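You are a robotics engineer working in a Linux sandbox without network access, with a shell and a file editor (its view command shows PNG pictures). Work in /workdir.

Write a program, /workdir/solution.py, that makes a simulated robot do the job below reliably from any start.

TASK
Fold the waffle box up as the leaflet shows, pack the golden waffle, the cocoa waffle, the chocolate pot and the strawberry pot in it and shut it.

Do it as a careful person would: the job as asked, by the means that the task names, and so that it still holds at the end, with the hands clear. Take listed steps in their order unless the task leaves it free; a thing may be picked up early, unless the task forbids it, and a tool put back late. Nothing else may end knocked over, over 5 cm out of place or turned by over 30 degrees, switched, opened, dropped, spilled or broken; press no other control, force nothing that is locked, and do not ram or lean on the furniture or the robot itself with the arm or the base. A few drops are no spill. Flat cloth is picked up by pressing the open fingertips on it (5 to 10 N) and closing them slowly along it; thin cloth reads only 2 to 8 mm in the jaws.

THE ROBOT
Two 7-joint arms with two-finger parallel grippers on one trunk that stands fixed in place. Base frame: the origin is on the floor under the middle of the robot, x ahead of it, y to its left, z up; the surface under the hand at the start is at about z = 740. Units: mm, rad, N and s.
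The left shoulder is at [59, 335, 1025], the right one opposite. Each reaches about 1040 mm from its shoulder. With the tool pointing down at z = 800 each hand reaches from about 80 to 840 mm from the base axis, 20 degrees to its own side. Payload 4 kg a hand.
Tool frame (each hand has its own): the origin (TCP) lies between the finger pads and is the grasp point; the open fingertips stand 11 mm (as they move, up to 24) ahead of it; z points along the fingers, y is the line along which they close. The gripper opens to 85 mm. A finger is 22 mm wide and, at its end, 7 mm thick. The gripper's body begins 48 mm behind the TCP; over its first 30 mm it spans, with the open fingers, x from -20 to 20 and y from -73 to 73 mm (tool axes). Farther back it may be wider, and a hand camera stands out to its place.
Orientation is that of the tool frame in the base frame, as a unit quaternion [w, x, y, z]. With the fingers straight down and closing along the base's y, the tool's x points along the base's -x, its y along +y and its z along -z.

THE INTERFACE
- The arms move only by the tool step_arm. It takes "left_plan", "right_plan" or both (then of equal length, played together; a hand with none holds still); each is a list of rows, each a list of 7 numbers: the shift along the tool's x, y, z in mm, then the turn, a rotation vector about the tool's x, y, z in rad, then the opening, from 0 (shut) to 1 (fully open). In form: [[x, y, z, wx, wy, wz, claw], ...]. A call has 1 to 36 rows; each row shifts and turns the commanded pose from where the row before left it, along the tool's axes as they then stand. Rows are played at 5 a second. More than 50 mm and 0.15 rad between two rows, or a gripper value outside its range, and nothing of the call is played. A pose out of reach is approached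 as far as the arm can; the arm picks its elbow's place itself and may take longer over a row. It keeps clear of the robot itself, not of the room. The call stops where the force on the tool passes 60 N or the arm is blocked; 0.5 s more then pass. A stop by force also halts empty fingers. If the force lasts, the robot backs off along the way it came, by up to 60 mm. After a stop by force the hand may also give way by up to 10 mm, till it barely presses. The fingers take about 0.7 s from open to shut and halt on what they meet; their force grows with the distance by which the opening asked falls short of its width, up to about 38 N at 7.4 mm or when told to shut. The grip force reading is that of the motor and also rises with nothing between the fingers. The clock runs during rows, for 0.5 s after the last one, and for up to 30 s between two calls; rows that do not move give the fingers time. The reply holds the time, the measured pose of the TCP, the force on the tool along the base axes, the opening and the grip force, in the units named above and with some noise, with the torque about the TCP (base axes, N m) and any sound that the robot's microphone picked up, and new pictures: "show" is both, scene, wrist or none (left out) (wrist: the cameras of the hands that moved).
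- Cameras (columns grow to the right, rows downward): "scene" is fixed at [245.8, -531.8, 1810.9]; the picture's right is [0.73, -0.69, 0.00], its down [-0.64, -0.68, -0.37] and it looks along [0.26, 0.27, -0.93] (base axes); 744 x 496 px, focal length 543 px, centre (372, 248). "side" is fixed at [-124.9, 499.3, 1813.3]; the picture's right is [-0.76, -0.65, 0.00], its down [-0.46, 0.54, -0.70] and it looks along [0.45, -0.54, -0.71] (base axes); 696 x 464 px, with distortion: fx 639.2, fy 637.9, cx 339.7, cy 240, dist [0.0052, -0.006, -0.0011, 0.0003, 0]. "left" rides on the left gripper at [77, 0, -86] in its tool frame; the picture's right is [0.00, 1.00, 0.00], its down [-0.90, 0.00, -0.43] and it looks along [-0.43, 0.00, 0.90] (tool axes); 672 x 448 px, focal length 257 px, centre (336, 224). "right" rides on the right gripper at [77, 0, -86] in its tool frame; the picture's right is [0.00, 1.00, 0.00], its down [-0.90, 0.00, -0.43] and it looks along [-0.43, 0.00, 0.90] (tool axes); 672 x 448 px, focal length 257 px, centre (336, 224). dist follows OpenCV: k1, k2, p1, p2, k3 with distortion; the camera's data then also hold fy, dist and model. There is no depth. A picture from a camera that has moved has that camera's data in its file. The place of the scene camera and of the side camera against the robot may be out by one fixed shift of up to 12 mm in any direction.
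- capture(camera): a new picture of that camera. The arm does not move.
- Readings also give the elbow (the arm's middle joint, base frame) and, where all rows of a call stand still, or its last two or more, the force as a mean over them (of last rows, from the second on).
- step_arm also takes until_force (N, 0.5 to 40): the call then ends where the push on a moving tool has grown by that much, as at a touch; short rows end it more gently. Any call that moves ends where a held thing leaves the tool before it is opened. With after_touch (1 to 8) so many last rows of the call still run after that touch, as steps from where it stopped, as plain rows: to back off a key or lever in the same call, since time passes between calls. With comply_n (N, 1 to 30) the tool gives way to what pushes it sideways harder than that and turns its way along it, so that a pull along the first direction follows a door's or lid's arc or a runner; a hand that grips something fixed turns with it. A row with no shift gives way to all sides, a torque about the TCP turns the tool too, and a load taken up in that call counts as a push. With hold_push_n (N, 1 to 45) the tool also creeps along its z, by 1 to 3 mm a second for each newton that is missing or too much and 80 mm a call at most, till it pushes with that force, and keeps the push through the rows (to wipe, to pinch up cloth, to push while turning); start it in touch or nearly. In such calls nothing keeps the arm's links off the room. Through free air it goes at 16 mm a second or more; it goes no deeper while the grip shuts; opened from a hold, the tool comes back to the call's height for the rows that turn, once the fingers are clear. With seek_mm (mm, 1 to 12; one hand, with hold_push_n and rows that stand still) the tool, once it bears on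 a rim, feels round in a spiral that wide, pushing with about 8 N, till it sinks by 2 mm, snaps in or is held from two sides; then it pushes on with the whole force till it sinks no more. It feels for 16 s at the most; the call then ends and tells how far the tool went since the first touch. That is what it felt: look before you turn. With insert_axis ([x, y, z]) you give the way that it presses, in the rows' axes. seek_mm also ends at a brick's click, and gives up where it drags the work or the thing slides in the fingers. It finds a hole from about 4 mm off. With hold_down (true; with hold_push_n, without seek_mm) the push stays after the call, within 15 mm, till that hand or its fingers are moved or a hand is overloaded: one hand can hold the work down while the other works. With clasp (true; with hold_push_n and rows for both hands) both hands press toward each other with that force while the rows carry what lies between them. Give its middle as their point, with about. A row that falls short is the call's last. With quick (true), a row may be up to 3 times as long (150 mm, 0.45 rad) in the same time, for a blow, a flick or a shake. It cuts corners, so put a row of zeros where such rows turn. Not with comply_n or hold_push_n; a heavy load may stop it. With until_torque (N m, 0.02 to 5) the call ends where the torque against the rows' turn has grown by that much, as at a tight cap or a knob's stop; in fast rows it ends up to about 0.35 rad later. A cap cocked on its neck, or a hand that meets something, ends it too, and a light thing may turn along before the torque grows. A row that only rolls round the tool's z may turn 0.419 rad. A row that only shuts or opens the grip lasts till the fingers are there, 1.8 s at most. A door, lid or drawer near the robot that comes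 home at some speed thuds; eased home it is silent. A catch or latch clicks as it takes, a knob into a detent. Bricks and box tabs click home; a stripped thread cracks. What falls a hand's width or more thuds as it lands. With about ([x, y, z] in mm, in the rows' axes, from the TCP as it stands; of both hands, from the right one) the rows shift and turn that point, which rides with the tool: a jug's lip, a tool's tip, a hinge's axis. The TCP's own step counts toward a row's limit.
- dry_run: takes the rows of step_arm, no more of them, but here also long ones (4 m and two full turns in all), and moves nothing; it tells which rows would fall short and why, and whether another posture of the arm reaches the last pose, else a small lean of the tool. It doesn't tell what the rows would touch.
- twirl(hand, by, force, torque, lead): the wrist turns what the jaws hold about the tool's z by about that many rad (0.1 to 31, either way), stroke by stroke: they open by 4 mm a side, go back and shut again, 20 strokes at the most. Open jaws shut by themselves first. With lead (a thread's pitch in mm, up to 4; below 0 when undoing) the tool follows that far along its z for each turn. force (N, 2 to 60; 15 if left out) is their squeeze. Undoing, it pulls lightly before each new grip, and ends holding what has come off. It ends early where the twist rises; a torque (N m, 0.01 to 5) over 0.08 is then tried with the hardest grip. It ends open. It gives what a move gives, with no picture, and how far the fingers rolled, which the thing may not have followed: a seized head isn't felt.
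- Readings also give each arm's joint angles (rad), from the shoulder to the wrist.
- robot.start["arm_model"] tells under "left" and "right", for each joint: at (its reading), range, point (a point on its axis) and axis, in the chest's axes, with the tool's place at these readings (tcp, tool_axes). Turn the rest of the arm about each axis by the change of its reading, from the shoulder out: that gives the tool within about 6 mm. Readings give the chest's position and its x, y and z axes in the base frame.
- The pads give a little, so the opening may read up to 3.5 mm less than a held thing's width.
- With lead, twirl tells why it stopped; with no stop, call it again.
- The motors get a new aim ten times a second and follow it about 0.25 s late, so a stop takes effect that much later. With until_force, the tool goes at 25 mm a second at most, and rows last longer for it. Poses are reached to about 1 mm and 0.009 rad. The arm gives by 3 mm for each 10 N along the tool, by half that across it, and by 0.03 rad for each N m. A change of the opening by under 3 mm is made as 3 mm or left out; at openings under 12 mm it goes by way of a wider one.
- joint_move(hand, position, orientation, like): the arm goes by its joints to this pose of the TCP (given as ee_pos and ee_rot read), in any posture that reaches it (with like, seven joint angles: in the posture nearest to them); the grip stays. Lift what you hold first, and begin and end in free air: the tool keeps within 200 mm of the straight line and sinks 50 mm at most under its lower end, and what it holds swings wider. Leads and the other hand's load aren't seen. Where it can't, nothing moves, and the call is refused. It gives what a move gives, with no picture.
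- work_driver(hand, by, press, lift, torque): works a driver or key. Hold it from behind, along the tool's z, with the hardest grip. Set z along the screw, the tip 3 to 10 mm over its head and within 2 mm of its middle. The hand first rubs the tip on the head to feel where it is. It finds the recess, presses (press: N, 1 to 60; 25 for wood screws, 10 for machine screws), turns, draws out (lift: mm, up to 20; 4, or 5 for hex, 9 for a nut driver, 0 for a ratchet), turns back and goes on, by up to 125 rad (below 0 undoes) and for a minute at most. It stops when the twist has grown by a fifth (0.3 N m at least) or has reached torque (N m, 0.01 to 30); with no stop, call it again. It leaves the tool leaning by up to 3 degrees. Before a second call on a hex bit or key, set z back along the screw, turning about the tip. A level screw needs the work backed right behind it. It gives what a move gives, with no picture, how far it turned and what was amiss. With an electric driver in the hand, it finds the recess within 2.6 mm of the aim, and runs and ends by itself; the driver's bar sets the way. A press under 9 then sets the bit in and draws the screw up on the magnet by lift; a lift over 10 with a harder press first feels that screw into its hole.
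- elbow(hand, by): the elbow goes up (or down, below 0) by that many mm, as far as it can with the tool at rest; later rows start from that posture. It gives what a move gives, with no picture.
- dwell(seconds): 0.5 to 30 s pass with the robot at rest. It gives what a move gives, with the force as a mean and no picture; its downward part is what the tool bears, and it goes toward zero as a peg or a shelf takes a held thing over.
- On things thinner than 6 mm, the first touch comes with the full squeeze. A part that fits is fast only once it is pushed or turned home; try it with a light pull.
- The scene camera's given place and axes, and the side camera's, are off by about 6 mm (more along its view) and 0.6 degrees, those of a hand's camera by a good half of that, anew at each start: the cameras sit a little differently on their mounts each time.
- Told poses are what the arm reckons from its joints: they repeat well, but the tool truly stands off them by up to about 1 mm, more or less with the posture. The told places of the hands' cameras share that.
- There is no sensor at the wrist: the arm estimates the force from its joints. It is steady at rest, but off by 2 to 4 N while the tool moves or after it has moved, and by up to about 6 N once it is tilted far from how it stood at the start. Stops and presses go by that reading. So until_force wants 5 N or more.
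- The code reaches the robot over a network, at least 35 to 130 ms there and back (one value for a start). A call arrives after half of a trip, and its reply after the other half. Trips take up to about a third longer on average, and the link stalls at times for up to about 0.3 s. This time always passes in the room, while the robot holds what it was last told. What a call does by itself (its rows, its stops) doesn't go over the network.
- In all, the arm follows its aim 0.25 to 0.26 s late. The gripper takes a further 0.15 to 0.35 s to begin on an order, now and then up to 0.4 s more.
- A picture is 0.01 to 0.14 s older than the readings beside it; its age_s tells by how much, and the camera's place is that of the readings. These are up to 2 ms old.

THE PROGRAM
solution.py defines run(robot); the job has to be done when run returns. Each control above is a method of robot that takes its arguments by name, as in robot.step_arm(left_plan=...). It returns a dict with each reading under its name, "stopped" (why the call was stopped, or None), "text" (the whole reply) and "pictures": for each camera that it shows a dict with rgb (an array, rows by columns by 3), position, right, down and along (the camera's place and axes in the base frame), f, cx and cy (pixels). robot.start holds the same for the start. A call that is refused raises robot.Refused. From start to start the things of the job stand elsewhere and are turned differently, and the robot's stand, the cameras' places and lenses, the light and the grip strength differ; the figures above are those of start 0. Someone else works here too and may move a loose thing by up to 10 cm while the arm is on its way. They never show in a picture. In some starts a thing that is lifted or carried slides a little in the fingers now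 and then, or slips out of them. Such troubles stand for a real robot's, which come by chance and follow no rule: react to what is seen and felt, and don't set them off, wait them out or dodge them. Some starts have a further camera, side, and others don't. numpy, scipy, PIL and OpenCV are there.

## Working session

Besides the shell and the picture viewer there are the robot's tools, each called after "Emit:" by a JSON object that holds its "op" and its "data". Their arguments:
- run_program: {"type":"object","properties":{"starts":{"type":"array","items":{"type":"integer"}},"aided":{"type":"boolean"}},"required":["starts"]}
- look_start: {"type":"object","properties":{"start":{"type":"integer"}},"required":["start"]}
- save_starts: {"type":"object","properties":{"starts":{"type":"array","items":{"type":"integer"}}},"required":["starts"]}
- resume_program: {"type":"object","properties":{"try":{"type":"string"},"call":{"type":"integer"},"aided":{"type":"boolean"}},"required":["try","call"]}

Start 0 reads:
time: 0.0
left_ee_pos: [513.3, 176.9, 1043.6]
left_ee_rot: [0.001, 0.001, 1.0, 0.0]
left_wrist_force: [0.0, 0.0, 0.0]
left_wrist_torque: [0.0, 0.0, 0.0]
left_gripper_width: 85.2
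left_gripper_force: 0.1
left_joint angles: [-0.112, 0.511, -0.737, 1.323, 0.34, 1.433, 2.536]
left_elbow: [260.1, 360.0, 1394.2]
right_ee_pos: [492.7, -229.6, 1046.6]
right_ee_rot: [0.001, 0.0, 1.0, 0.0]
right_wrist_force: [0.0, 0.0, 0.0]
right_wrist_torque: [0.0, 0.0, 0.0]
right_gripper_width: 85.2
right_gripper_force: 0.1
right_joint angles: [-0.452, 0.569, -1.161, 1.429, 0.518, 1.475, 2.447]
right_elbow: [255.0, -435.1, 1382.8]
chest position: [0.2, -0.1, 1025.1]
chest axes: [[1.0, 0.0004, 0.0], [-0.0004, 1.0, 0.0], [0.0, 0.0, 1.0]]
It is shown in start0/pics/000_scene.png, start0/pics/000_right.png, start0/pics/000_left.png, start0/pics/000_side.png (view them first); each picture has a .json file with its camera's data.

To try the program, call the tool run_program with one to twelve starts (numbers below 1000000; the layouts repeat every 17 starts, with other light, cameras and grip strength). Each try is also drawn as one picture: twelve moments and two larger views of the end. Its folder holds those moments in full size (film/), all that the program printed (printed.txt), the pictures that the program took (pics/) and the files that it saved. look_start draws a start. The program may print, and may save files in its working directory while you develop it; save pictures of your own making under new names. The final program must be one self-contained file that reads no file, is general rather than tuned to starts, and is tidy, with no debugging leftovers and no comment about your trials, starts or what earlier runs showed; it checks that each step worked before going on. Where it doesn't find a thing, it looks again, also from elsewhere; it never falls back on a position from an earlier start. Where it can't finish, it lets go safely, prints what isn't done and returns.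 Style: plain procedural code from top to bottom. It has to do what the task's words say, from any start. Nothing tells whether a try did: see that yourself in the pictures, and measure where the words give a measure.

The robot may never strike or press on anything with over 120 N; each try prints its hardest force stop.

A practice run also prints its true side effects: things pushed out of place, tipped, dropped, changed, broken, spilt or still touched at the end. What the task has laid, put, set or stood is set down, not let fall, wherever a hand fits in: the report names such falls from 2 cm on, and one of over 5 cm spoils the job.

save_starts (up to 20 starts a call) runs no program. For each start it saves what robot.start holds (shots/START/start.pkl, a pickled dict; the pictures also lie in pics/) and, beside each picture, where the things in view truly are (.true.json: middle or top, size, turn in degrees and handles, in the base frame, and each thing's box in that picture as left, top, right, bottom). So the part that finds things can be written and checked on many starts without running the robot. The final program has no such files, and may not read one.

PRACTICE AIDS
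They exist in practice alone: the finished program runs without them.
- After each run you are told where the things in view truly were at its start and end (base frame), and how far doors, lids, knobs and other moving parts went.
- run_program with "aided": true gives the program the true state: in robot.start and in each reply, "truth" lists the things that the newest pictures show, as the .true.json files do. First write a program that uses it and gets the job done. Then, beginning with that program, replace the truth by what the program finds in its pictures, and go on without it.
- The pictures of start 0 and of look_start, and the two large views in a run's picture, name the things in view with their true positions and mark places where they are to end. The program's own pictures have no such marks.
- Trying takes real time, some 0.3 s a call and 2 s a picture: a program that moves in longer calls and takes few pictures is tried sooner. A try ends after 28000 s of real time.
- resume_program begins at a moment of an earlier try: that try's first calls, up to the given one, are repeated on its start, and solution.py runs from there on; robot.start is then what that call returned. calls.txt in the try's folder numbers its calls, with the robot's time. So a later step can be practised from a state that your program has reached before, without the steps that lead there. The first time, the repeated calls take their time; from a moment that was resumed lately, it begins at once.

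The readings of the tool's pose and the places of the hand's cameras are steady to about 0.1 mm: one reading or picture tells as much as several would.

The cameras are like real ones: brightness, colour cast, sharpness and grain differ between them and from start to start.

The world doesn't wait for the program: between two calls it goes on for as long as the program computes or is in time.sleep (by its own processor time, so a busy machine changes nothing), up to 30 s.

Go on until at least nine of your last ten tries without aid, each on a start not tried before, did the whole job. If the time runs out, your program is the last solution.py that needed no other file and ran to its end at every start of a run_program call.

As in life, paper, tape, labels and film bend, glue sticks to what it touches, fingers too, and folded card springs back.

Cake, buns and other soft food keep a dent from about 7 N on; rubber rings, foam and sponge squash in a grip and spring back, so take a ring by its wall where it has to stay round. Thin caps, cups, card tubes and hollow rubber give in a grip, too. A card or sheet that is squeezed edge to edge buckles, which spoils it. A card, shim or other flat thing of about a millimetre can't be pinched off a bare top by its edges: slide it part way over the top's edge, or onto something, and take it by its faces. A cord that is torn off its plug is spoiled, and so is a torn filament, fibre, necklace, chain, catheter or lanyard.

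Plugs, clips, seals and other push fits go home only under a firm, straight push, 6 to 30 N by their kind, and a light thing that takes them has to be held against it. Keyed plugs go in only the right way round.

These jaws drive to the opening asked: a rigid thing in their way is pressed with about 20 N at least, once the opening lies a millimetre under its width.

```bash
cd /workdir; ls -laR . | head -50; nproc; free -g; python3 -c "import numpy, scipy, cv2, PIL; print(numpy.__version__, scipy.__version__, cv2.__version__, PIL.__version__)"; python3 --version
```

```text
.:
total 16
drwxr-xr-x  4 agent agent 4096 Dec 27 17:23 .
drwxr-xr-x 22 root  root  4096 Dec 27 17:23 ..
drwxr-xr-x  2 agent agent 4096 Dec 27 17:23 pics
drwxr-xr-x  3 agent agent 4096 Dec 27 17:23 start0

./pics:
total 8
drwxr-xr-x 2 agent agent 4096 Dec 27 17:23 .
drwxr-xr-x 4 agent agent 4096 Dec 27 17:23 ..

./start0:
total 12
drwxr-xr-x 3 agent agent 4096 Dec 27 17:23 .
drwxr-xr-x 4 agent agent 4096 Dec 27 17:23 ..
drwxr-xr-x 2 agent agent 4096 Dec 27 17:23 pics

./start0/pics:
total 1756
drwxr-xr-x 2 agent agent   4096 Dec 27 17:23 .
drwxr-xr-x 3 agent agent   4096 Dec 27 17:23 ..
-rw-r--r-- 1 agent agent    195 Jan  1  1970 000_left.json
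-rw-r--r-- 1 agent agent 459991 Jan  1  1970 000_left.png
-rw-r--r-- 1 agent agent    194 Jan  1  1970 000_right.json
-rw-r--r-- 1 agent agent 345570 Jan  1  1970 000_right.png
-rw-r--r-- 1 agent agent    195 Jan  1  1970 000_scene.json
-rw-r--r-- 1 agent agent 531107 Jan  1  1970 000_scene.png
-rw-r--r-- 1 agent agent    275 Jan  1  1970 000_side.json
-rw-r--r-- 1 agent agent 426353 Jan  1  1970 000_side.png
2
               total        used        free      shared  buff/cache   available
Mem:               3           0           3           0           0           3
Swap:              0           0           0
2.3.5 1.16.1 4.12.0 12.3.0
Python 3.13.15
```

View /workdir/start0/pics/000_scene.png

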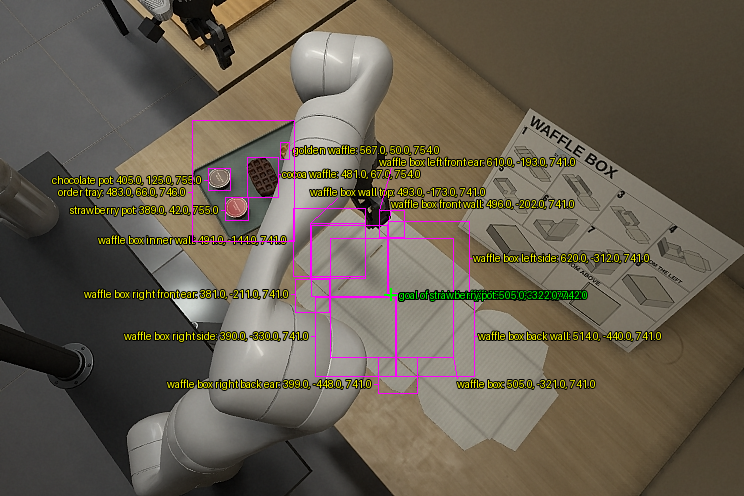

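View /workdir/start0/pics/000_right.png

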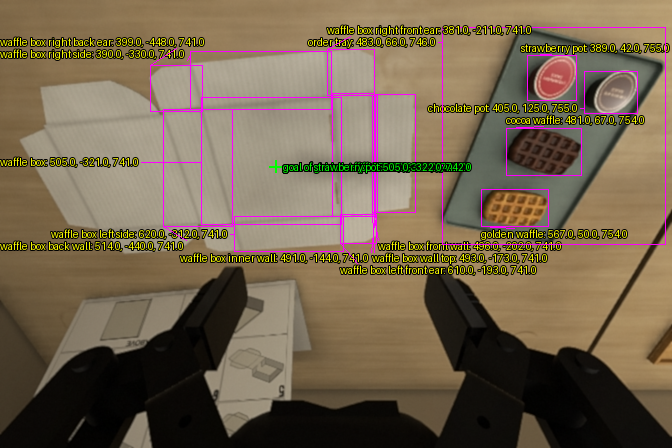

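View /workdir/start0/pics/000_left.png

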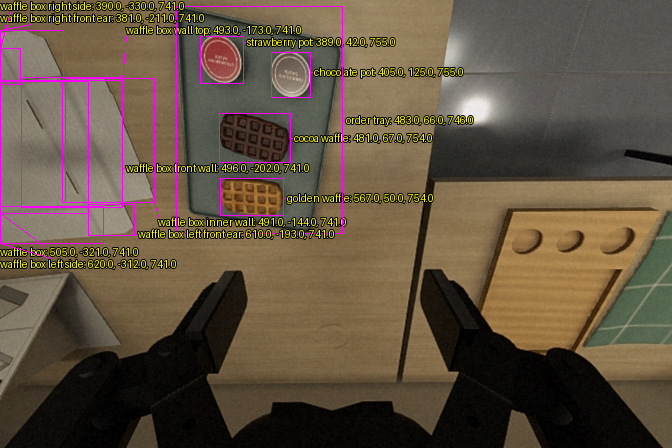

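View /workdir/start0/pics/000_side.png

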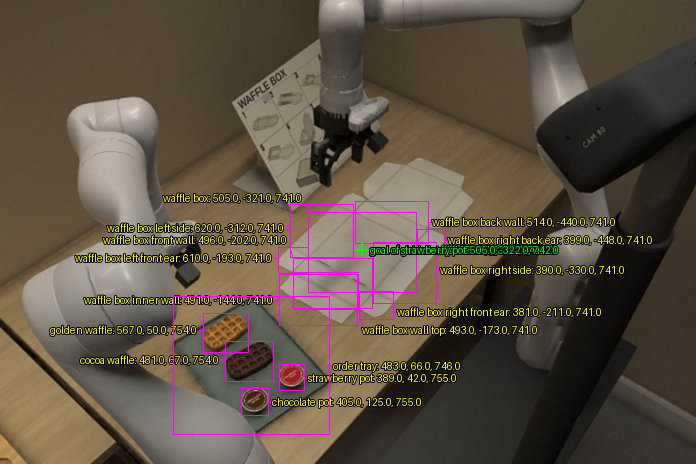

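Emit:
{"op": "save_starts", "data": {"starts": [0,1,2,3,4,5,6,7,8,9,10,11,12,13,14,15,16]}}

```text
shots/0: start.pkl, pics/000_scene.true.json, pics/000_right.true.json, pics/000_left.true.json, pics/000_side.true.json
shots/1: start.pkl, pics/000_scene.true.json, pics/000_right.true.json, pics/000_left.true.json, pics/000_side.true.json
shots/2: start.pkl, pics/000_scene.true.json, pics/000_right.true.json, pics/000_left.true.json, pics/000_side.true.json
shots/3: start.pkl, pics/000_scene.true.json, pics/000_right.true.json, pics/000_left.true.json, pics/000_side.true.json
shots/4: start.pkl, pics/000_scene.true.json, pics/000_right.true.json, pics/000_left.true.json, pics/000_side.true.json
shots/5: start.pkl, pics/000_scene.true.json, pics/000_right.true.json, pics/000_left.true.json, pics/000_side.true.json
shots/6: start.pkl, pics/000_scene.true.json, pics/000_right.true.json, pics/000_left.true.json, pics/000_side.true.json
shots/7: start.pkl, pics/000_scene.true.json, pics/000_right.true.json, pics/000_left.true.json, pics/000_side.true.json
shots/8: start.pkl, pics/000_scene.true.json, pics/000_right.true.json, pics/000_left.true.json, pics/000_side.true.json
shots/9: start.pkl, pics/000_scene.true.json, pics/000_right.true.json, pics/000_left.true.json, pics/000_side.true.json
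shots/10: start.pkl, pics/000_scene.true.json, pics/000_right.true.json, pics/000_left.true.json, pics/000_side.true.json
shots/11: start.pkl, pics/000_scene.true.json, pics/000_right.true.json, pics/000_left.true.json, pics/000_side.true.json
shots/12: start.pkl, pics/000_scene.true.json, pics/000_right.true.json, pics/000_left.true.json, pics/000_side.true.json
shots/13: start.pkl, pics/000_scene.true.json, pics/000_right.true.json, pics/000_left.true.json, pics/000_side.true.json
shots/14: start.pkl, pics/000_scene.true.json, pics/000_right.true.json, pics/000_left.true.json, pics/000_side.true.json
shots/15: start.pkl, pics/000_scene.true.json, pics/000_right.true.json, pics/000_left.true.json, pics/000_side.true.json
shots/16: start.pkl, pics/000_scene.true.json, pics/000_right.true.json, pics/000_left.true.json, pics/000_side.true.json
```

```bash
cd /workdir; cat start0/pics/*.json; ls -R shots | head -40
```

```text
{"position": [436.5, 176.7, 1128.4], "right": [0.0007, 1.0, -0.0002], "down": [0.9015, -0.0006, 0.4328], "along": [0.4328, -0.0005, -0.9015], "f": 256.8, "cx": 336.0, "cy": 224.0, "age_s": 0.087}{"position": [415.3, -230.0, 1131.4], "right": [0.0003, 1.0, 0.0003], "down": [0.9023, -0.0004, 0.4311], "along": [0.4311, 0.0002, -0.9023], "f": 256.8, "cx": 336.0, "cy": 224.0, "age_s": 0.096}{"position": [245.8, -531.8, 1810.9], "right": [0.728, -0.6856, 0.0], "down": [-0.6359, -0.6753, -0.3736], "along": [0.2561, 0.272, -0.9276], "f": 543.4, "cx": 372.0, "cy": 248.0, "age_s": 0.092}{"position": [-124.9, 499.3, 1813.3], "right": [-0.7639, -0.6454, 0.0], "down": [-0.4597, 0.5441, -0.7019], "along": [0.453, -0.5362, -0.7123], "f": 639.2, "cx": 339.7, "cy": 240.0, "fy": 637.9, "dist": [0.0052, -0.006, -0.0011, 0.0003, 0], "model": "radial", "age_s": 0.077}shots:
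0
1
10
11
12
13
14
15
16
2
3
4
5
6
7
8
9

shots/0:
pics
start.pkl

shots/0/pics:
000_left.json
000_left.png
000_left.true.json
000_right.json
000_right.png
000_right.true.json
000_scene.json
000_scene.png
000_scene.true.json
000_side.json
000_side.png
000_side.true.json

shots/1:
pics
start.pkl
```

```bash
cd /workdir; python3 -c "
import pickle, json
s=pickle.load(open('shots/0/start.pkl','rb'))
for k,v in s.items():
    if k=='pictures':
        for c,p in v.items(): print(c,{a:(b if a!='rgb' else b.shape) for a,b in p.items()})
    else: print(k,repr(v))
"; cat shots/0/pics/000_right.true.json
```

```text
stopped None
text 'time: 0.0\nleft_ee_pos: [513.3, 176.9, 1043.6]\nleft_ee_rot: [0.001, 0.001, 1.0, 0.0]\nleft_wrist_force: [0.0, 0.0, 0.0]\nleft_wrist_torque: [0.0, 0.0, 0.0]\nleft_gripper_width: 85.2\nleft_gripper_force: 0.1\nleft_joint angles: [-0.112, 0.511, -0.737, 1.323, 0.34, 1.433, 2.536]\nleft_elbow: [260.1, 360.0, 1394.2]\nright_ee_pos: [492.7, -229.6, 1046.6]\nright_ee_rot: [0.001, 0.0, 1.0, 0.0]\nright_wrist_force: [0.0, 0.0, 0.0]\nright_wrist_torque: [0.0, 0.0, 0.0]\nright_gripper_width: 85.2\nright_gripper_force: 0.1\nright_joint angles: [-0.452, 0.569, -1.161, 1.429, 0.518, 1.475, 2.447]\nright_elbow: [255.0, -435.1, 1382.8]\nchest position: [0.2, -0.1, 1025.1]\nchest axes: [[1.0, 0.0004, 0.0], [-0.0004, 1.0, 0.0], [0.0, 0.0, 1.0]]'
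time 0.0
left_ee_pos [513.3, 176.9, 1043.6]
left_ee_rot [0.001, 0.001, 1.0, 0.0]
left_wrist_force [0.0, 0.0, 0.0]
left_wrist_torque [0.0, 0.0, 0.0]
left_gripper_width 85.2
left_gripper_force 0.1
left_joint angles [-0.112, 0.511, -0.737, 1.323, 0.34, 1.433, 2.536]
left_elbow [260.1, 360.0, 1394.2]
right_ee_pos [492.7, -229.6, 1046.6]
right_ee_rot [0.001, 0.0, 1.0, 0.0]
right_wrist_force [0.0, 0.0, 0.0]
right_wrist_torque [0.0, 0.0, 0.0]
right_gripper_width 85.2
right_gripper_force 0.1
right_joint angles [-0.452, 0.569, -1.161, 1.429, 0.518, 1.475, 2.447]
right_elbow [255.0, -435.1, 1382.8]
chest position [0.2, -0.1, 1025.1]
chest axes [[1.0, 0.0004, 0.0], [-0.0004, 1.0, 0.0], [0.0, 0.0, 1.0]]
scene {'position': array([ 245.8, -531.8, 1810.9]), 'right': array([ 0.728 , -0.6856,  0.    ]), 'down': array([-0.6359, -0.6753, -0.3736]), 'along': array([ 0.2561,  0.272 , -0.9276]), 'f': 543.4, 'cx': 372.0, 'cy': 248.0, 'age_s': 0.092, 'rgb': (496, 744, 3)}
right {'position': array([ 415.3, -230. , 1131.4]), 'right': array([3.e-04, 1.e+00, 3.e-04]), 'down': array([ 9.023e-01, -4.000e-04,  4.311e-01]), 'along': array([ 4.311e-01,  2.000e-04, -9.023e-01]), 'f': 256.8, 'cx': 336.0, 'cy': 224.0, 'age_s': 0.096, 'rgb': (448, 672, 3)}
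left {'position': array([ 436.5,  176.7, 1128.4]), 'right': array([ 7.e-04,  1.e+00, -2.e-04]), 'down': array([ 9.015e-01, -6.000e-04,  4.328e-01]), 'along': array([ 4.328e-01, -5.000e-04, -9.015e-01]), 'f': 256.8, 'cx': 336.0, 'cy': 224.0, 'age_s': 0.087, 'rgb': (448, 672, 3)}
side {'position': array([-124.9,  499.3, 1813.3]), 'right': array([-0.7639, -0.6454,  0.    ]), 'down': array([-0.4597,  0.5441, -0.7019]), 'along': array([ 0.453 , -0.5362, -0.7123]), 'f': 639.2, 'cx': 339.7, 'cy': 240.0, 'fy': 637.9, 'dist': array([ 0.0052, -0.006 , -0.0011,  0.0003,  0.    ]), 'model': 'radial', 'age_s': 0.077, 'rgb': (464, 696, 3)}
arm_model {'left': {'at': [-0.11135, 0.51121, -0.73723, 1.32226, 0.34016, 1.43204, 2.53631], 'range': [[-3.05433, 3.05433], [-2.19911, 2.19911], [-3.05433, 3.05433], [0.03491, 2.53073], [-3.05433, 3.05433], [-2.04204, 2.04204], [-3.05433, 3.05433]], 'point': [[60.0, 330.0, -128.4], [59.4, 335.3, 0.0], [161.0, 353.1, 183.5], [260.1, 359.4, 369.1], [426.5, 236.6, 342.7], [512.7, 176.7, 328.3], [513.0, 176.6, 160.8]], 'axis': [[0.0, 0.0, -1.0], [-0.1111, 0.9938, 0.0], [0.4862, 0.0543, 0.8722], [0.5004, 0.8009, -0.3288], [0.814, -0.5646, -0.1365], [0.5702, 0.8215, 0.0019], [0.0025, 0.0005, -1.0]], 'slides': [False, False, False, False, False, False, False], 'tcp': [513.3, 176.7, 18.8], 'tool_axes': [[-1.0, 0.0014, -0.0025], [0.0014, 1.0, 0.0005], [0.0025, 0.0005, -1.0]]}, 'right': {'at': [-0.45274, 0.56845, -1.15977, 1.42925, 0.51871, 1.47533, 2.44625], 'range': [[-3.05433, 3.05433], [-2.19911, 2.19911], [-3.05433, 3.05433], [0.03491, 2.53073], [-3.05433, 3.05433], [-2.04204, 2.04204], [-3.05433, 3.05433]], 'point': [[60.0, -330.0, -128.4], [57.6, -334.8, 0.0], [156.7, -390.1, 177.3], [255.2, -435.2, 357.7], [411.4, -298.0, 341.3], [492.3, -230.4, 331.3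], [492.4, -230.1, 163.9]], 'axis': [[0.0, 0.0, 1.0], [0.4375, 0.8992, 0.0], [-0.4841, 0.2355, -0.8427], [-0.5199, 0.6972, 0.4935], [-0.7651, -0.6371, 0.094], [-0.6399, 0.7685, -0.0001], [-0.0011, -0.0008, 1.0]], 'slides': [False, False, False, False, False, False, False], 'tcp': [492.6, -230.0, 21.8], 'tool_axes': [[-1.0, 0.001, -0.0011], [0.001, 1.0, 0.0008], [0.0011, 0.0008, -1.0]]}}
{"time_s": 0.0, "things": [{"name": "waffle box", "centre": [505.0, -321.0, 741.0], "size": [177.0, 184.0, 2.0], "yaw": -176.0, "tilt": 0, "foot_top_z": [740.0, 742.0], "box": [201, 97, 341, 224]}, {"name": "golden waffle", "centre": [567.0, 50.0, 754.0], "size": [94.0, 53.0, 21.0], "yaw": -96.0, "tilt": 0, "foot_top_z": [744.0, 765.0], "box": [481, 189, 548, 226]}, {"name": "waffle box inside", "top": [505.0, -322.0, 742.0], "size": [151.0, 151.0], "yaw": -176.0}, {"name": "cocoa waffle", "centre": [481.0, 67.0, 754.0], "size": [92.0, 55.0, 21.0], "yaw": -105.0, "tilt": 0, "foot_top_z": [744.0, 765.0], "box": [506, 128, 581, 175]}, {"name": "chocolate pot", "centre": [405.0, 125.0, 755.0], "size": [48.0, 48.0, 23.0], "yaw": -101.0, "tilt": 0, "foot_top_z": [744.0, 767.0], "box": [584, 71, 637, 113]}, {"name": "strawberry pot", "centre": [389.0, 42.0, 755.0], "size": [48.0, 48.0, 23.0], "yaw": -101.0, "tilt": 0, "foot_top_z": [744.0, 767.0], "box": [527, 55, 576, 100]}, {"name": "waffle box front wall", "centre": [496.0, -202.0, 741.0], "moves": "turns", "axis": [1.0, 0.08, 0.0], "pivot": [498.0, -229.0, 741.0], "now": -0.0, "shut_open": [90.0, 0.0], "box": [332, 93, 374, 216]}, {"name": "waffle box wall top", "centre": [493.0, -173.0, 741.0], "moves": "turns", "axis": [1.0, 0.08, 0.0], "pivot": [493.0, -175.0, 741.0], "now": -0.0, "shut_open": [90.0, 0.0], "box": [372, 95, 377, 212]}, {"name":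 "waffle box inner wall", "centre": [491.0, -144.0, 741.0], "handles": [[490.0, -125.0, 741.0]], "moves": "turns", "axis": [1.0, 0.08, 0.0], "pivot": [493.0, -170.0, 741.0], "now": -0.0, "shut_open": [90.0, 0.0], "box": [375, 94, 415, 212]}, {"name": "order tray", "centre": [483.0, 66.0, 746.0], "size": [200.0, 270.0, 13.0], "yaw": -101.0, "tilt": 0, "foot_top_z": [740.0, 753.0], "box": [442, 27, 665, 244]}, {"name": "waffle box right front ear", "centre": [381.0, -211.0, 741.0], "handles": [[383.0, -188.0, 741.0]], "moves": "turns", "axis": [1.0, 0.08, 0.0], "pivot": [382.0, -240.0, 741.0], "now": -0.0, "shut_open": [90.0, 0.0], "box": [327, 49, 374, 95]}, {"name": "waffle box left front ear", "centre": [610.0, -193.0, 741.0], "handles": [[598.0, -171.0, 741.0]], "moves": "turns", "axis": [1.0, 0.08, 0.0], "pivot": [613.0, -222.0, 741.0], "now": -0.0, "shut_open": [90.0, 0.0], "box": [340, 214, 376, 243]}, {"name": "waffle box right side", "centre": [390.0, -330.0, 741.0], "moves": "turns", "axis": [-0.08, 1.0, 0.0], "pivot": [417.0, -328.0, 741.0], "now": -0.0, "shut_open": [90.0, 0.0], "box": [190, 51, 331, 109]}, {"name": "waffle box left side", "centre": [620.0, -312.0, 741.0], "moves": "turns", "axis": [0.08, -1.0, 0.0], "pivot": [593.0, -314.0, 741.0], "now": -0.0, "shut_open": [90.0, 0.0], "box": [234, 216, 343, 251]}, {"name": "waffle box back wall", "centre": [514.0, -440.0, 741.0], "moves": "turns", "axis": [-1.0, -0.08, 0.0], "pivot": [512.0, -413.0, 741.0], "now": -0.0, "shut_open": [90.0, 0.0], "box": [163, 109, 232, 226]}, {"name": "waffle box right back ear", "centre": [399.0, -448.0, 741.0], "handles": [[405.0, -470.0, 741.0]], "moves": "turns", "axis": [-1.0, -0.08, 0.0], "pivot": [396.0, -419.0, 741.0], "now": 0.0, "shut_open": [90.0, 0.0], "box": [150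, 65, 202, 111]}]}
```

```bash
cd /workdir; mkdir -p v; python3 -c "
from PIL import Image
ims=[Image.open(f'shots/{i}/pics/000_scene.png') for i in range(17)]
for part in range(2):
    W,H=620,413
    M=Image.new('RGB',(W*3,H*3))
    for i,im in enumerate(ims[part*9:part*9+9]):
        M.paste(im.resize((W,H)),((i%3)*W,(i//3)*H))
    M.save(f'v/scenes{part}.png')
"
```

```text
(no output)
```

View /workdir/v/scenes0.png

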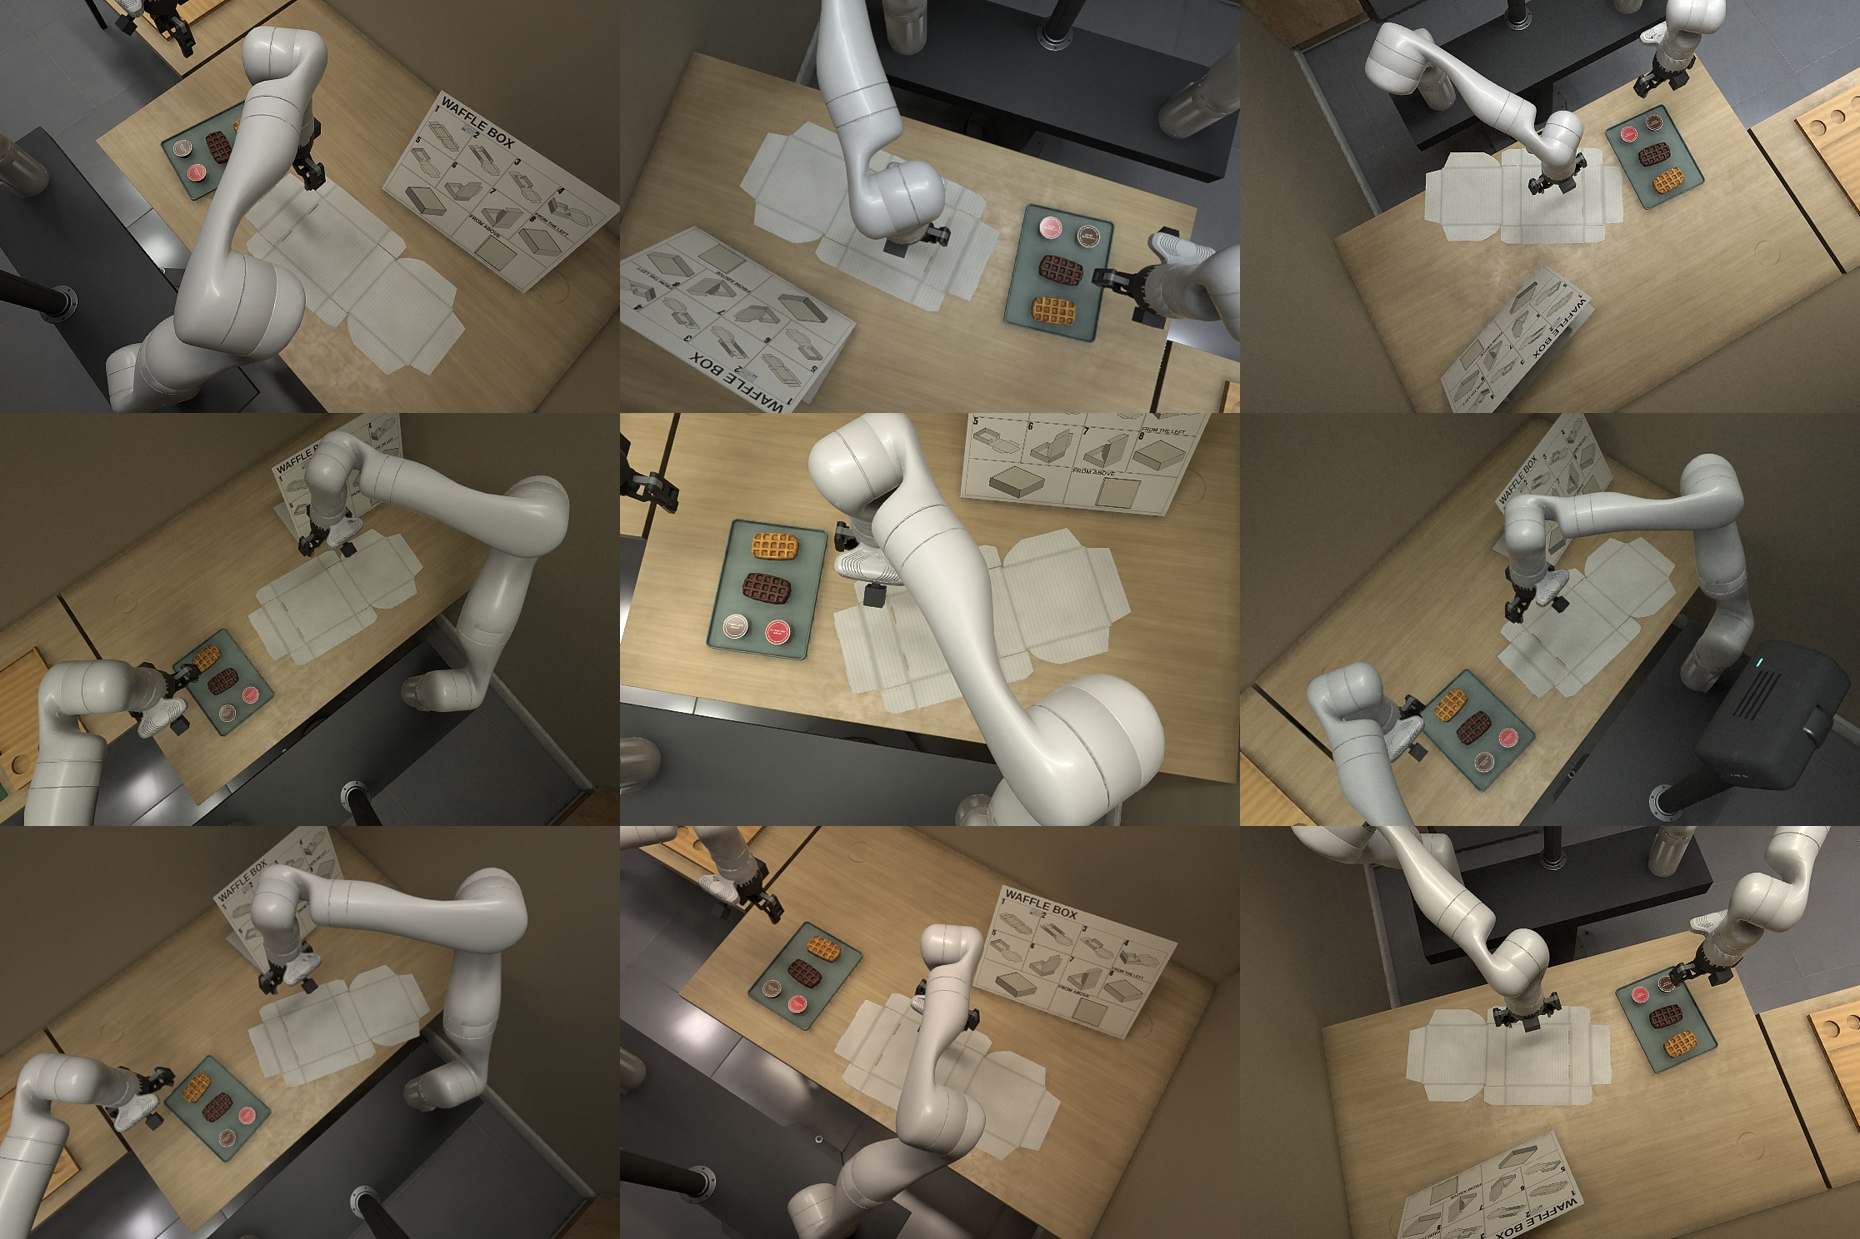

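View /workdir/v/scenes1.png

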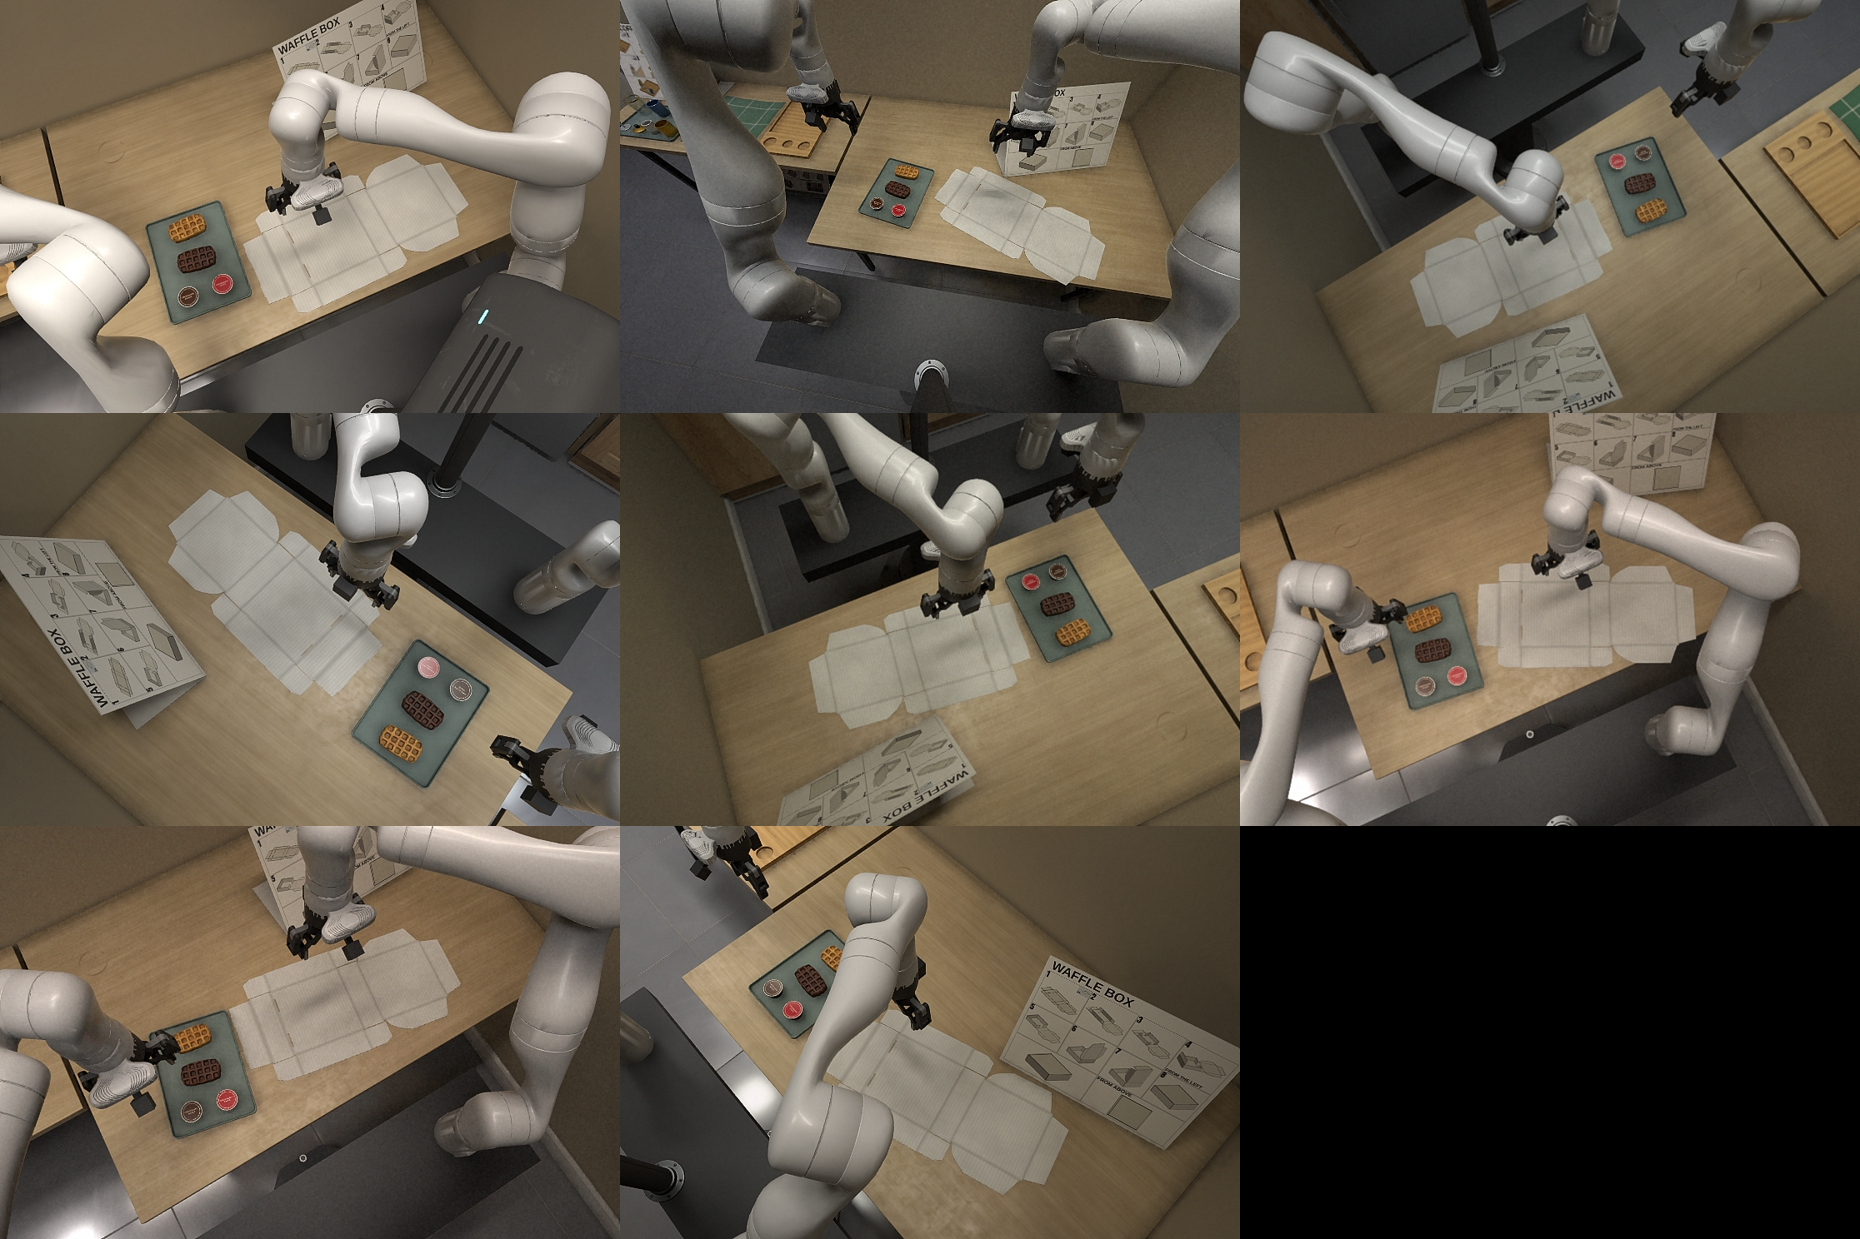

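```bash
cd /workdir; python3 -c "
import json,glob,pickle
for i in range(17):
    T={}
    for f in glob.glob(f'shots/{i}/pics/*.true.json'):
        for t in json.load(open(f))['things']: T[t['name']]=t
    s=pickle.load(open(f'shots/{i}/start.pkl','rb'))
    b=T['waffle box']; tr=T.get('order tray',{})
    print(i,b['centre'],b['size'],b['yaw'],'tray',tr.get('centre'),tr.get('yaw'),len(T),s['left_ee_pos'],s['right_ee_pos'],s['chest position'],'side' in s)
    if i==0: print(list(T))
    for n in ['golden waffle','cocoa waffle','chocolate pot','strawberry pot']:
        if n in T: print('     ',n,T[n]['centre'],T[n]['size'],T[n]['yaw'])
    print('     ',[n for n in T if not n.startswith('waffle box') and n not in ['golden waffle','cocoa waffle','chocolate pot','strawberry pot','order tray']])
"
```

```text
0 [505.0, -321.0, 741.0] [177.0, 184.0, 2.0] -176.0 tray [483.0, 66.0, 746.0] -101.0 16 [513.3, 176.9, 1043.6] [492.7, -229.6, 1046.6] [0.2, -0.1, 1025.1] False
['waffle box', 'golden waffle', 'waffle box inside', 'cocoa waffle', 'chocolate pot', 'strawberry pot', 'waffle box front wall', 'waffle box wall top', 'waffle box inner wall', 'order tray', 'waffle box right front ear', 'waffle box left front ear', 'waffle box right side', 'waffle box left side', 'waffle box back wall', 'waffle box right back ear']
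      golden waffle [567.0, 50.0, 754.0] [94.0, 53.0, 21.0] -96.0
      cocoa waffle [481.0, 67.0, 754.0] [92.0, 55.0, 21.0] -105.0
      chocolate pot [405.0, 125.0, 755.0] [48.0, 48.0, 23.0] -101.0
      strawberry pot [389.0, 42.0, 755.0] [48.0, 48.0, 23.0] -101.0
      []
1 [495.0, -201.0, 741.0] [177.0, 184.0, 2.0] 173.0 tray [482.0, 160.0, 746.0] -85.0 16 [499.1, 214.4, 986.1] [516.0, -172.3, 977.0] [-0.1, -0.0, 1024.9] False
      golden waffle [567.0, 167.0, 754.0] [94.0, 53.0, 21.0] -80.0
      cocoa waffle [479.0, 160.0, 754.0] [92.0, 55.0, 21.0] -89.0
      chocolate pot [391.0, 195.0, 755.0] [48.0, 48.0, 23.0] -85.0
      strawberry pot [398.0, 111.0, 755.0] [48.0, 48.0, 23.0] -85.0
      []
2 [492.0, -183.0, 741.0] [177.0, 184.0, 2.0] 151.0 tray None None 16 [437.7, 140.6, 1047.1] [512.3, -181.5, 984.8] [-0.1, 0.0, 1024.8] False
      golden waffle [622.0, 131.0, 754.0] [94.0, 53.0, 21.0] -89.0
      cocoa waffle [535.0, 136.0, 754.0] [92.0, 55.0, 21.0] -98.0
      chocolate pot [452.0, 184.0, 755.0] [48.0, 48.0, 23.0] -94.0
      strawberry pot [447.0, 100.0, 755.0] [48.0, 48.0, 23.0] -94.0
      []
3 [458.0, -256.0, 741.0] [177.0, 184.0, 2.0] 173.0 tray [443.0, 112.0, 746.0] -89.0 16 [432.6, 157.2, 1052.1] [526.8, -329.8, 998.8] [0.1, 0.1, 1024.9] False
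      golden waffle [528.0, 114.0, 754.0] [94.0, 53.0, 21.0] -84.0
      cocoa waffle [440.0, 112.0, 754.0] [92.0, 55.0, 21.0] -93.0
      chocolate pot [354.0, 153.0, 755.0] [48.0, 48.0, 23.0] -89.0
      strawberry pot [356.0, 69.0, 755.0] [48.0, 48.0, 23.0] -89.0
      []
4 [410.0, -206.0, 741.0] [177.0, 184.0, 2.0] -156.0 tray [433.0, 152.0, 746.0] -89.0 16 [474.4, 265.1, 1052.9] [443.2, -122.3, 1055.9] [0.1, -0.1, 1024.8] False
      golden waffle [518.0, 153.0, 754.0] [94.0, 53.0, 21.0] -84.0
      cocoa waffle [430.0, 152.0, 754.0] [92.0, 55.0, 21.0] -93.0
      chocolate pot [344.0, 192.0, 755.0] [48.0, 48.0, 23.0] -89.0
      strawberry pot [345.0, 108.0, 755.0] [48.0, 48.0, 23.0] -89.0
      []
5 [410.0, -227.0, 741.0] [177.0, 184.0, 2.0] 172.0 tray [441.0, 151.0, 746.0] -96.0 16 [463.5, 283.8, 1063.1] [445.9, -112.0, 1046.9] [-0.0, -0.0, 1024.9] False
      golden waffle [526.0, 143.0, 754.0] [94.0, 53.0, 21.0] -91.0
      cocoa waffle [438.0, 152.0, 754.0] [92.0, 55.0, 21.0] -100.0
      chocolate pot [358.0, 202.0, 755.0] [48.0, 48.0, 23.0] -96.0
      strawberry pot [349.0, 118.0, 755.0] [48.0, 48.0, 23.0] -96.0
      []
6 [413.0, -226.0, 741.0] [177.0, 184.0, 2.0] 160.0 tray [429.0, 157.0, 746.0] -82.0 16 [498.8, 215.1, 989.6] [503.5, -206.5, 1030.5] [-0.2, 0.2, 1024.9] False
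      golden waffle [513.0, 168.0, 754.0] [94.0, 53.0, 21.0] -77.0
      cocoa waffle [426.0, 156.0, 754.0] [92.0, 55.0, 21.0] -86.0
      chocolate pot [336.0, 186.0, 755.0] [48.0, 48.0, 23.0] -82.0
      strawberry pot [348.0, 103.0, 755.0] [48.0, 48.0, 23.0] -82.0
      []
7 [487.0, -274.0, 741.0] [177.0, 184.0, 2.0] -175.0 tray [528.0, 112.0, 746.0] -90.0 16 [518.2, 163.7, 1036.1] [540.1, -318.4, 989.9] [0.0, 0.1, 1024.7] False
      golden waffle [613.0, 112.0, 754.0] [94.0, 53.0, 21.0] -85.0
      cocoa waffle [525.0, 112.0, 754.0] [92.0, 55.0, 21.0] -94.0
      chocolate pot [440.0, 154.0, 755.0] [48.0, 48.0, 23.0] -90.0
      strawberry pot [440.0, 70.0, 755.0] [48.0, 48.0, 23.0] -90.0
      []
8 [544.0, -212.0, 741.0] [177.0, 184.0, 2.0] 164.0 tray [543.0, 168.0, 746.0] -82.0 16 [511.7, 182.9, 987.5] [499.7, -212.4, 980.0] [0.2, 0.1, 1024.9] False
      golden waffle [627.0, 180.0, 754.0] [94.0, 53.0, 21.0] -77.0
      cocoa waffle [540.0, 168.0, 754.0] [92.0, 55.0, 21.0] -86.0
      chocolate pot [450.0, 198.0, 755.0] [48.0, 48.0, 23.0] -82.0
      strawberry pot [461.0, 115.0, 755.0] [48.0, 48.0, 23.0] -82.0
      []
9 [365.0, -75.0, 741.0] [177.0, 184.0, 2.0] -178.0 tray None None 16 [466.0, 463.3, 1034.2] [376.1, -12.0, 1013.3] [0.1, 0.1, 1024.8] False
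      golden waffle [532.0, 246.0, 754.0] [94.0, 53.0, 21.0] -87.0
      cocoa waffle [444.0, 249.0, 754.0] [92.0, 55.0, 21.0] -96.0
      chocolate pot [361.0, 294.0, 755.0] [48.0, 48.0, 23.0] -92.0
      strawberry pot [358.0, 210.0, 755.0] [48.0, 48.0, 23.0] -92.0
      []
10 [480.0, -144.0, 741.0] [177.0, 184.0, 2.0] 156.0 tray [496.0, 213.0, 746.0] -101.0 16 [510.3, 364.3, 1004.4] [524.3, -141.6, 984.0] [-0.0, -0.1, 1024.9] False
      golden waffle [580.0, 197.0, 754.0] [94.0, 53.0, 21.0] -96.0
      cocoa waffle [493.0, 213.0, 754.0] [92.0, 55.0, 21.0] -105.0
      chocolate pot [418.0, 270.0, 755.0] [48.0, 48.0, 23.0] -101.0
      strawberry pot [402.0, 188.0, 755.0] [48.0, 48.0, 23.0] -101.0
      []
11 [539.0, -197.0, 741.0] [177.0, 184.0, 2.0] 171.0 tray [537.0, 169.0, 746.0] -103.0 16 [471.9, 269.6, 1054.7] [514.8, -173.8, 1018.5] [0.2, -0.2, 1025.0] False
      golden waffle [620.0, 149.0, 754.0] [94.0, 53.0, 21.0] -98.0
      cocoa waffle [534.0, 169.0, 754.0] [92.0, 55.0, 21.0] -107.0
      chocolate pot [461.0, 230.0, 755.0] [48.0, 48.0, 23.0] -103.0
      strawberry pot [442.0, 148.0, 755.0] [48.0, 48.0, 23.0] -103.0
      []
12 [427.0, -95.0, 741.0] [177.0, 184.0, 2.0] 173.0 tray [442.0, 272.0, 746.0] -89.0 16 [461.0, 412.2, 1020.4] [375.6, 13.2, 1019.5] [0.0, -0.0, 1024.9] False
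      golden waffle [527.0, 274.0, 754.0] [94.0, 53.0, 21.0] -84.0
      cocoa waffle [439.0, 272.0, 754.0] [92.0, 55.0, 21.0] -93.0
      chocolate pot [353.0, 312.0, 755.0] [48.0, 48.0, 23.0] -89.0
      strawberry pot [355.0, 228.0, 755.0] [48.0, 48.0, 23.0] -89.0
      []
13 [535.0, -164.0, 741.0] [177.0, 184.0, 2.0] 173.0 tray [542.0, 161.0, 746.0] -91.0 16 [428.9, 164.7, 1055.4] [522.1, -149.7, 1030.4] [0.0, -0.1, 1024.7] False
      golden waffle [627.0, 160.0, 754.0] [94.0, 53.0, 21.0] -86.0
      cocoa waffle [539.0, 161.0, 754.0] [92.0, 55.0, 21.0] -95.0
      chocolate pot [455.0, 205.0, 755.0] [48.0, 48.0, 23.0] -91.0
      strawberry pot [453.0, 121.0, 755.0] [48.0, 48.0, 23.0] -91.0
      []
14 [454.0, -208.0, 741.0] [177.0, 184.0, 2.0] 156.0 tray [494.0, 121.0, 746.0] -95.0 16 [514.9, 173.3, 1032.9] [486.2, -243.5, 1035.5] [-0.1, -0.2, 1024.9] False
      golden waffle [578.0, 113.0, 754.0] [94.0, 53.0, 21.0] -90.0
      cocoa waffle [491.0, 121.0, 754.0] [92.0, 55.0, 21.0] -99.0
      chocolate pot [410.0, 171.0, 755.0] [48.0, 48.0, 23.0] -95.0
      strawberry pot [402.0, 88.0, 755.0] [48.0, 48.0, 23.0] -95.0
      []
15 [480.0, -211.0, 741.0] [177.0, 184.0, 2.0] 171.0 tray [484.0, 107.0, 746.0] -102.0 16 [431.9, 157.4, 1064.7] [491.9, -231.5, 1052.4] [-0.1, 0.1, 1024.8] False
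      golden waffle [567.0, 90.0, 754.0] [94.0, 53.0, 21.0] -97.0
      cocoa waffle [481.0, 107.0, 754.0] [92.0, 55.0, 21.0] -106.0
      chocolate pot [406.0, 166.0, 755.0] [48.0, 48.0, 23.0] -102.0
      strawberry pot [389.0, 83.0, 755.0] [48.0, 48.0, 23.0] -102.0
      []
16 [499.0, -205.0, 741.0] [177.0, 184.0, 2.0] -163.0 tray [489.0, 170.0, 746.0] -90.0 16 [499.3, 319.6, 992.0] [519.1, -159.9, 1034.2] [-0.0, -0.1, 1024.9] False
      golden waffle [574.0, 170.0, 754.0] [94.0, 53.0, 21.0] -85.0
      cocoa waffle [486.0, 170.0, 754.0] [92.0, 55.0, 21.0] -94.0
      chocolate pot [401.0, 213.0, 755.0] [48.0, 48.0, 23.0] -90.0
      strawberry pot [400.0, 129.0, 755.0] [48.0, 48.0, 23.0] -90.0
      []
```

```bash
cd /workdir; cat > tools.py <<'EOF'
import json, pickle, glob
import numpy as np
def cam(path):
    c=json.load(open(path))
    for k in ('position','right','down','along'): c[k]=np.array(c[k],float)
    return c
def ray(c,u,v):
    d=c['along']+c['right']*(u-c['cx'])/c['f']+c['down']*(v-c['cy'])/c.get('fy',c['f'])
    return d/np.linalg.norm(d)
def onz(c,u,v,z):
    d=ray(c,u,v); return c['position']+d*(z-c['position'][2])/d[2]
def tri(obs):
    A=np.zeros((3,3));b=np.zeros(3)
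    for c,u,v in obs:
        d=ray(c,u,v);M=np.eye(3)-np.outer(d,d);A+=M;b+=M@c['position']
    return np.linalg.solve(A,b)
def proj(c,P):
    P=np.asarray(P,float)-c['position']
    z=P@c['along']
    return np.stack([c['cx']+c['f']*(P@c['right'])/z,c['cy']+c.get('fy',c['f'])*(P@c['down'])/z],-1)
EOF
python3 -c "
from tools import *
a=cam('shots/0/pics/000_scene.json');b=cam('shots/0/pics/000_side.json')
print(tri([(a,530,109),(b,232,101)]),tri([(a,459,227),(b,273,203)]),onz(a,630,351,740),onz(a,459,227,740))
"
```

```text
[ 861.40163595 -292.22014643 1001.70791444] [ 737.22992992 -300.00133764  741.43854991] [ 761.94895989 -726.49430843  740.        ] [ 711.64649741 -310.9373949   740.        ]
```

```bash
cd /workdir; cat > solution.py <<'EOF'
import numpy as np, json
from scipy.spatial.transform import Rotation as Rot
def pose(r,h):
    q=r[h+'_ee_rot']; return np.array(r[h+'_ee_pos'],float), Rot.from_quat([q[1],q[2],q[3],q[0]]).as_matrix()
def rows(p,R,p1,R1,claw,n=None):
    rv=Rot.from_matrix(R.T@R1).as_rotvec()
    n=n or max(1,int(np.ceil(max(np.linalg.norm(p1-p)/40,np.linalg.norm(rv)/0.13))))
    out=[];Rk=R
    for k in range(n):
        out.append([*(Rk.T@((p1-p)/n)),*(rv/n),claw]); Rk=Rk@Rot.from_rotvec(rv/n).as_matrix()
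    return [[float(x) for x in r] for r in out]
DOWN=np.array([[-1,0,0],[0,1,0],[0,0,-1.]])
def Ry(a): return Rot.from_euler('y',a,degrees=True).as_matrix()
def Rz(a): return Rot.from_euler('z',a,degrees=True).as_matrix()
def run(robot):
    r=robot.start
    print(json.dumps(r.get('truth')))
    def go(h,p1,R1,claw=1,**k):
        nonlocal r
        p,R=pose(r,h)
        r=robot.step_arm(**{h+'_plan':rows(p,R,np.array(p1,float),R1,claw)},**k)
        print(r['text'])
    def cam_at(c,R): return np.array(c,float)-R@np.array([77,0,-86.])
    n=np.array([-0.89,-0.1,0.44])
    R=Rz(7)@Ry(-42)@DOWN
    for c,d in [((800,-505,875),290),((815,-400,910),170),((827,-500,910),170),((840,-610,910),170),((780,-400,850),170),((790,-500,850),170),((805,-610,850),170)]:
        go('right',cam_at(np.array(c)+n*d,R),R,show='both')
    go('right',[450,-400,950],DOWN,show='both')
    R=Ry(25)@DOWN
    for c in [(505,-400,1020),(505,-200,920),(505,-420,920),(520,-600,920)]:
        go('right',cam_at(c,R),R,show='both')
    print(list(r))
    print(json.dumps(r.get('truth')))
EOF
```

```text
(no output)
```

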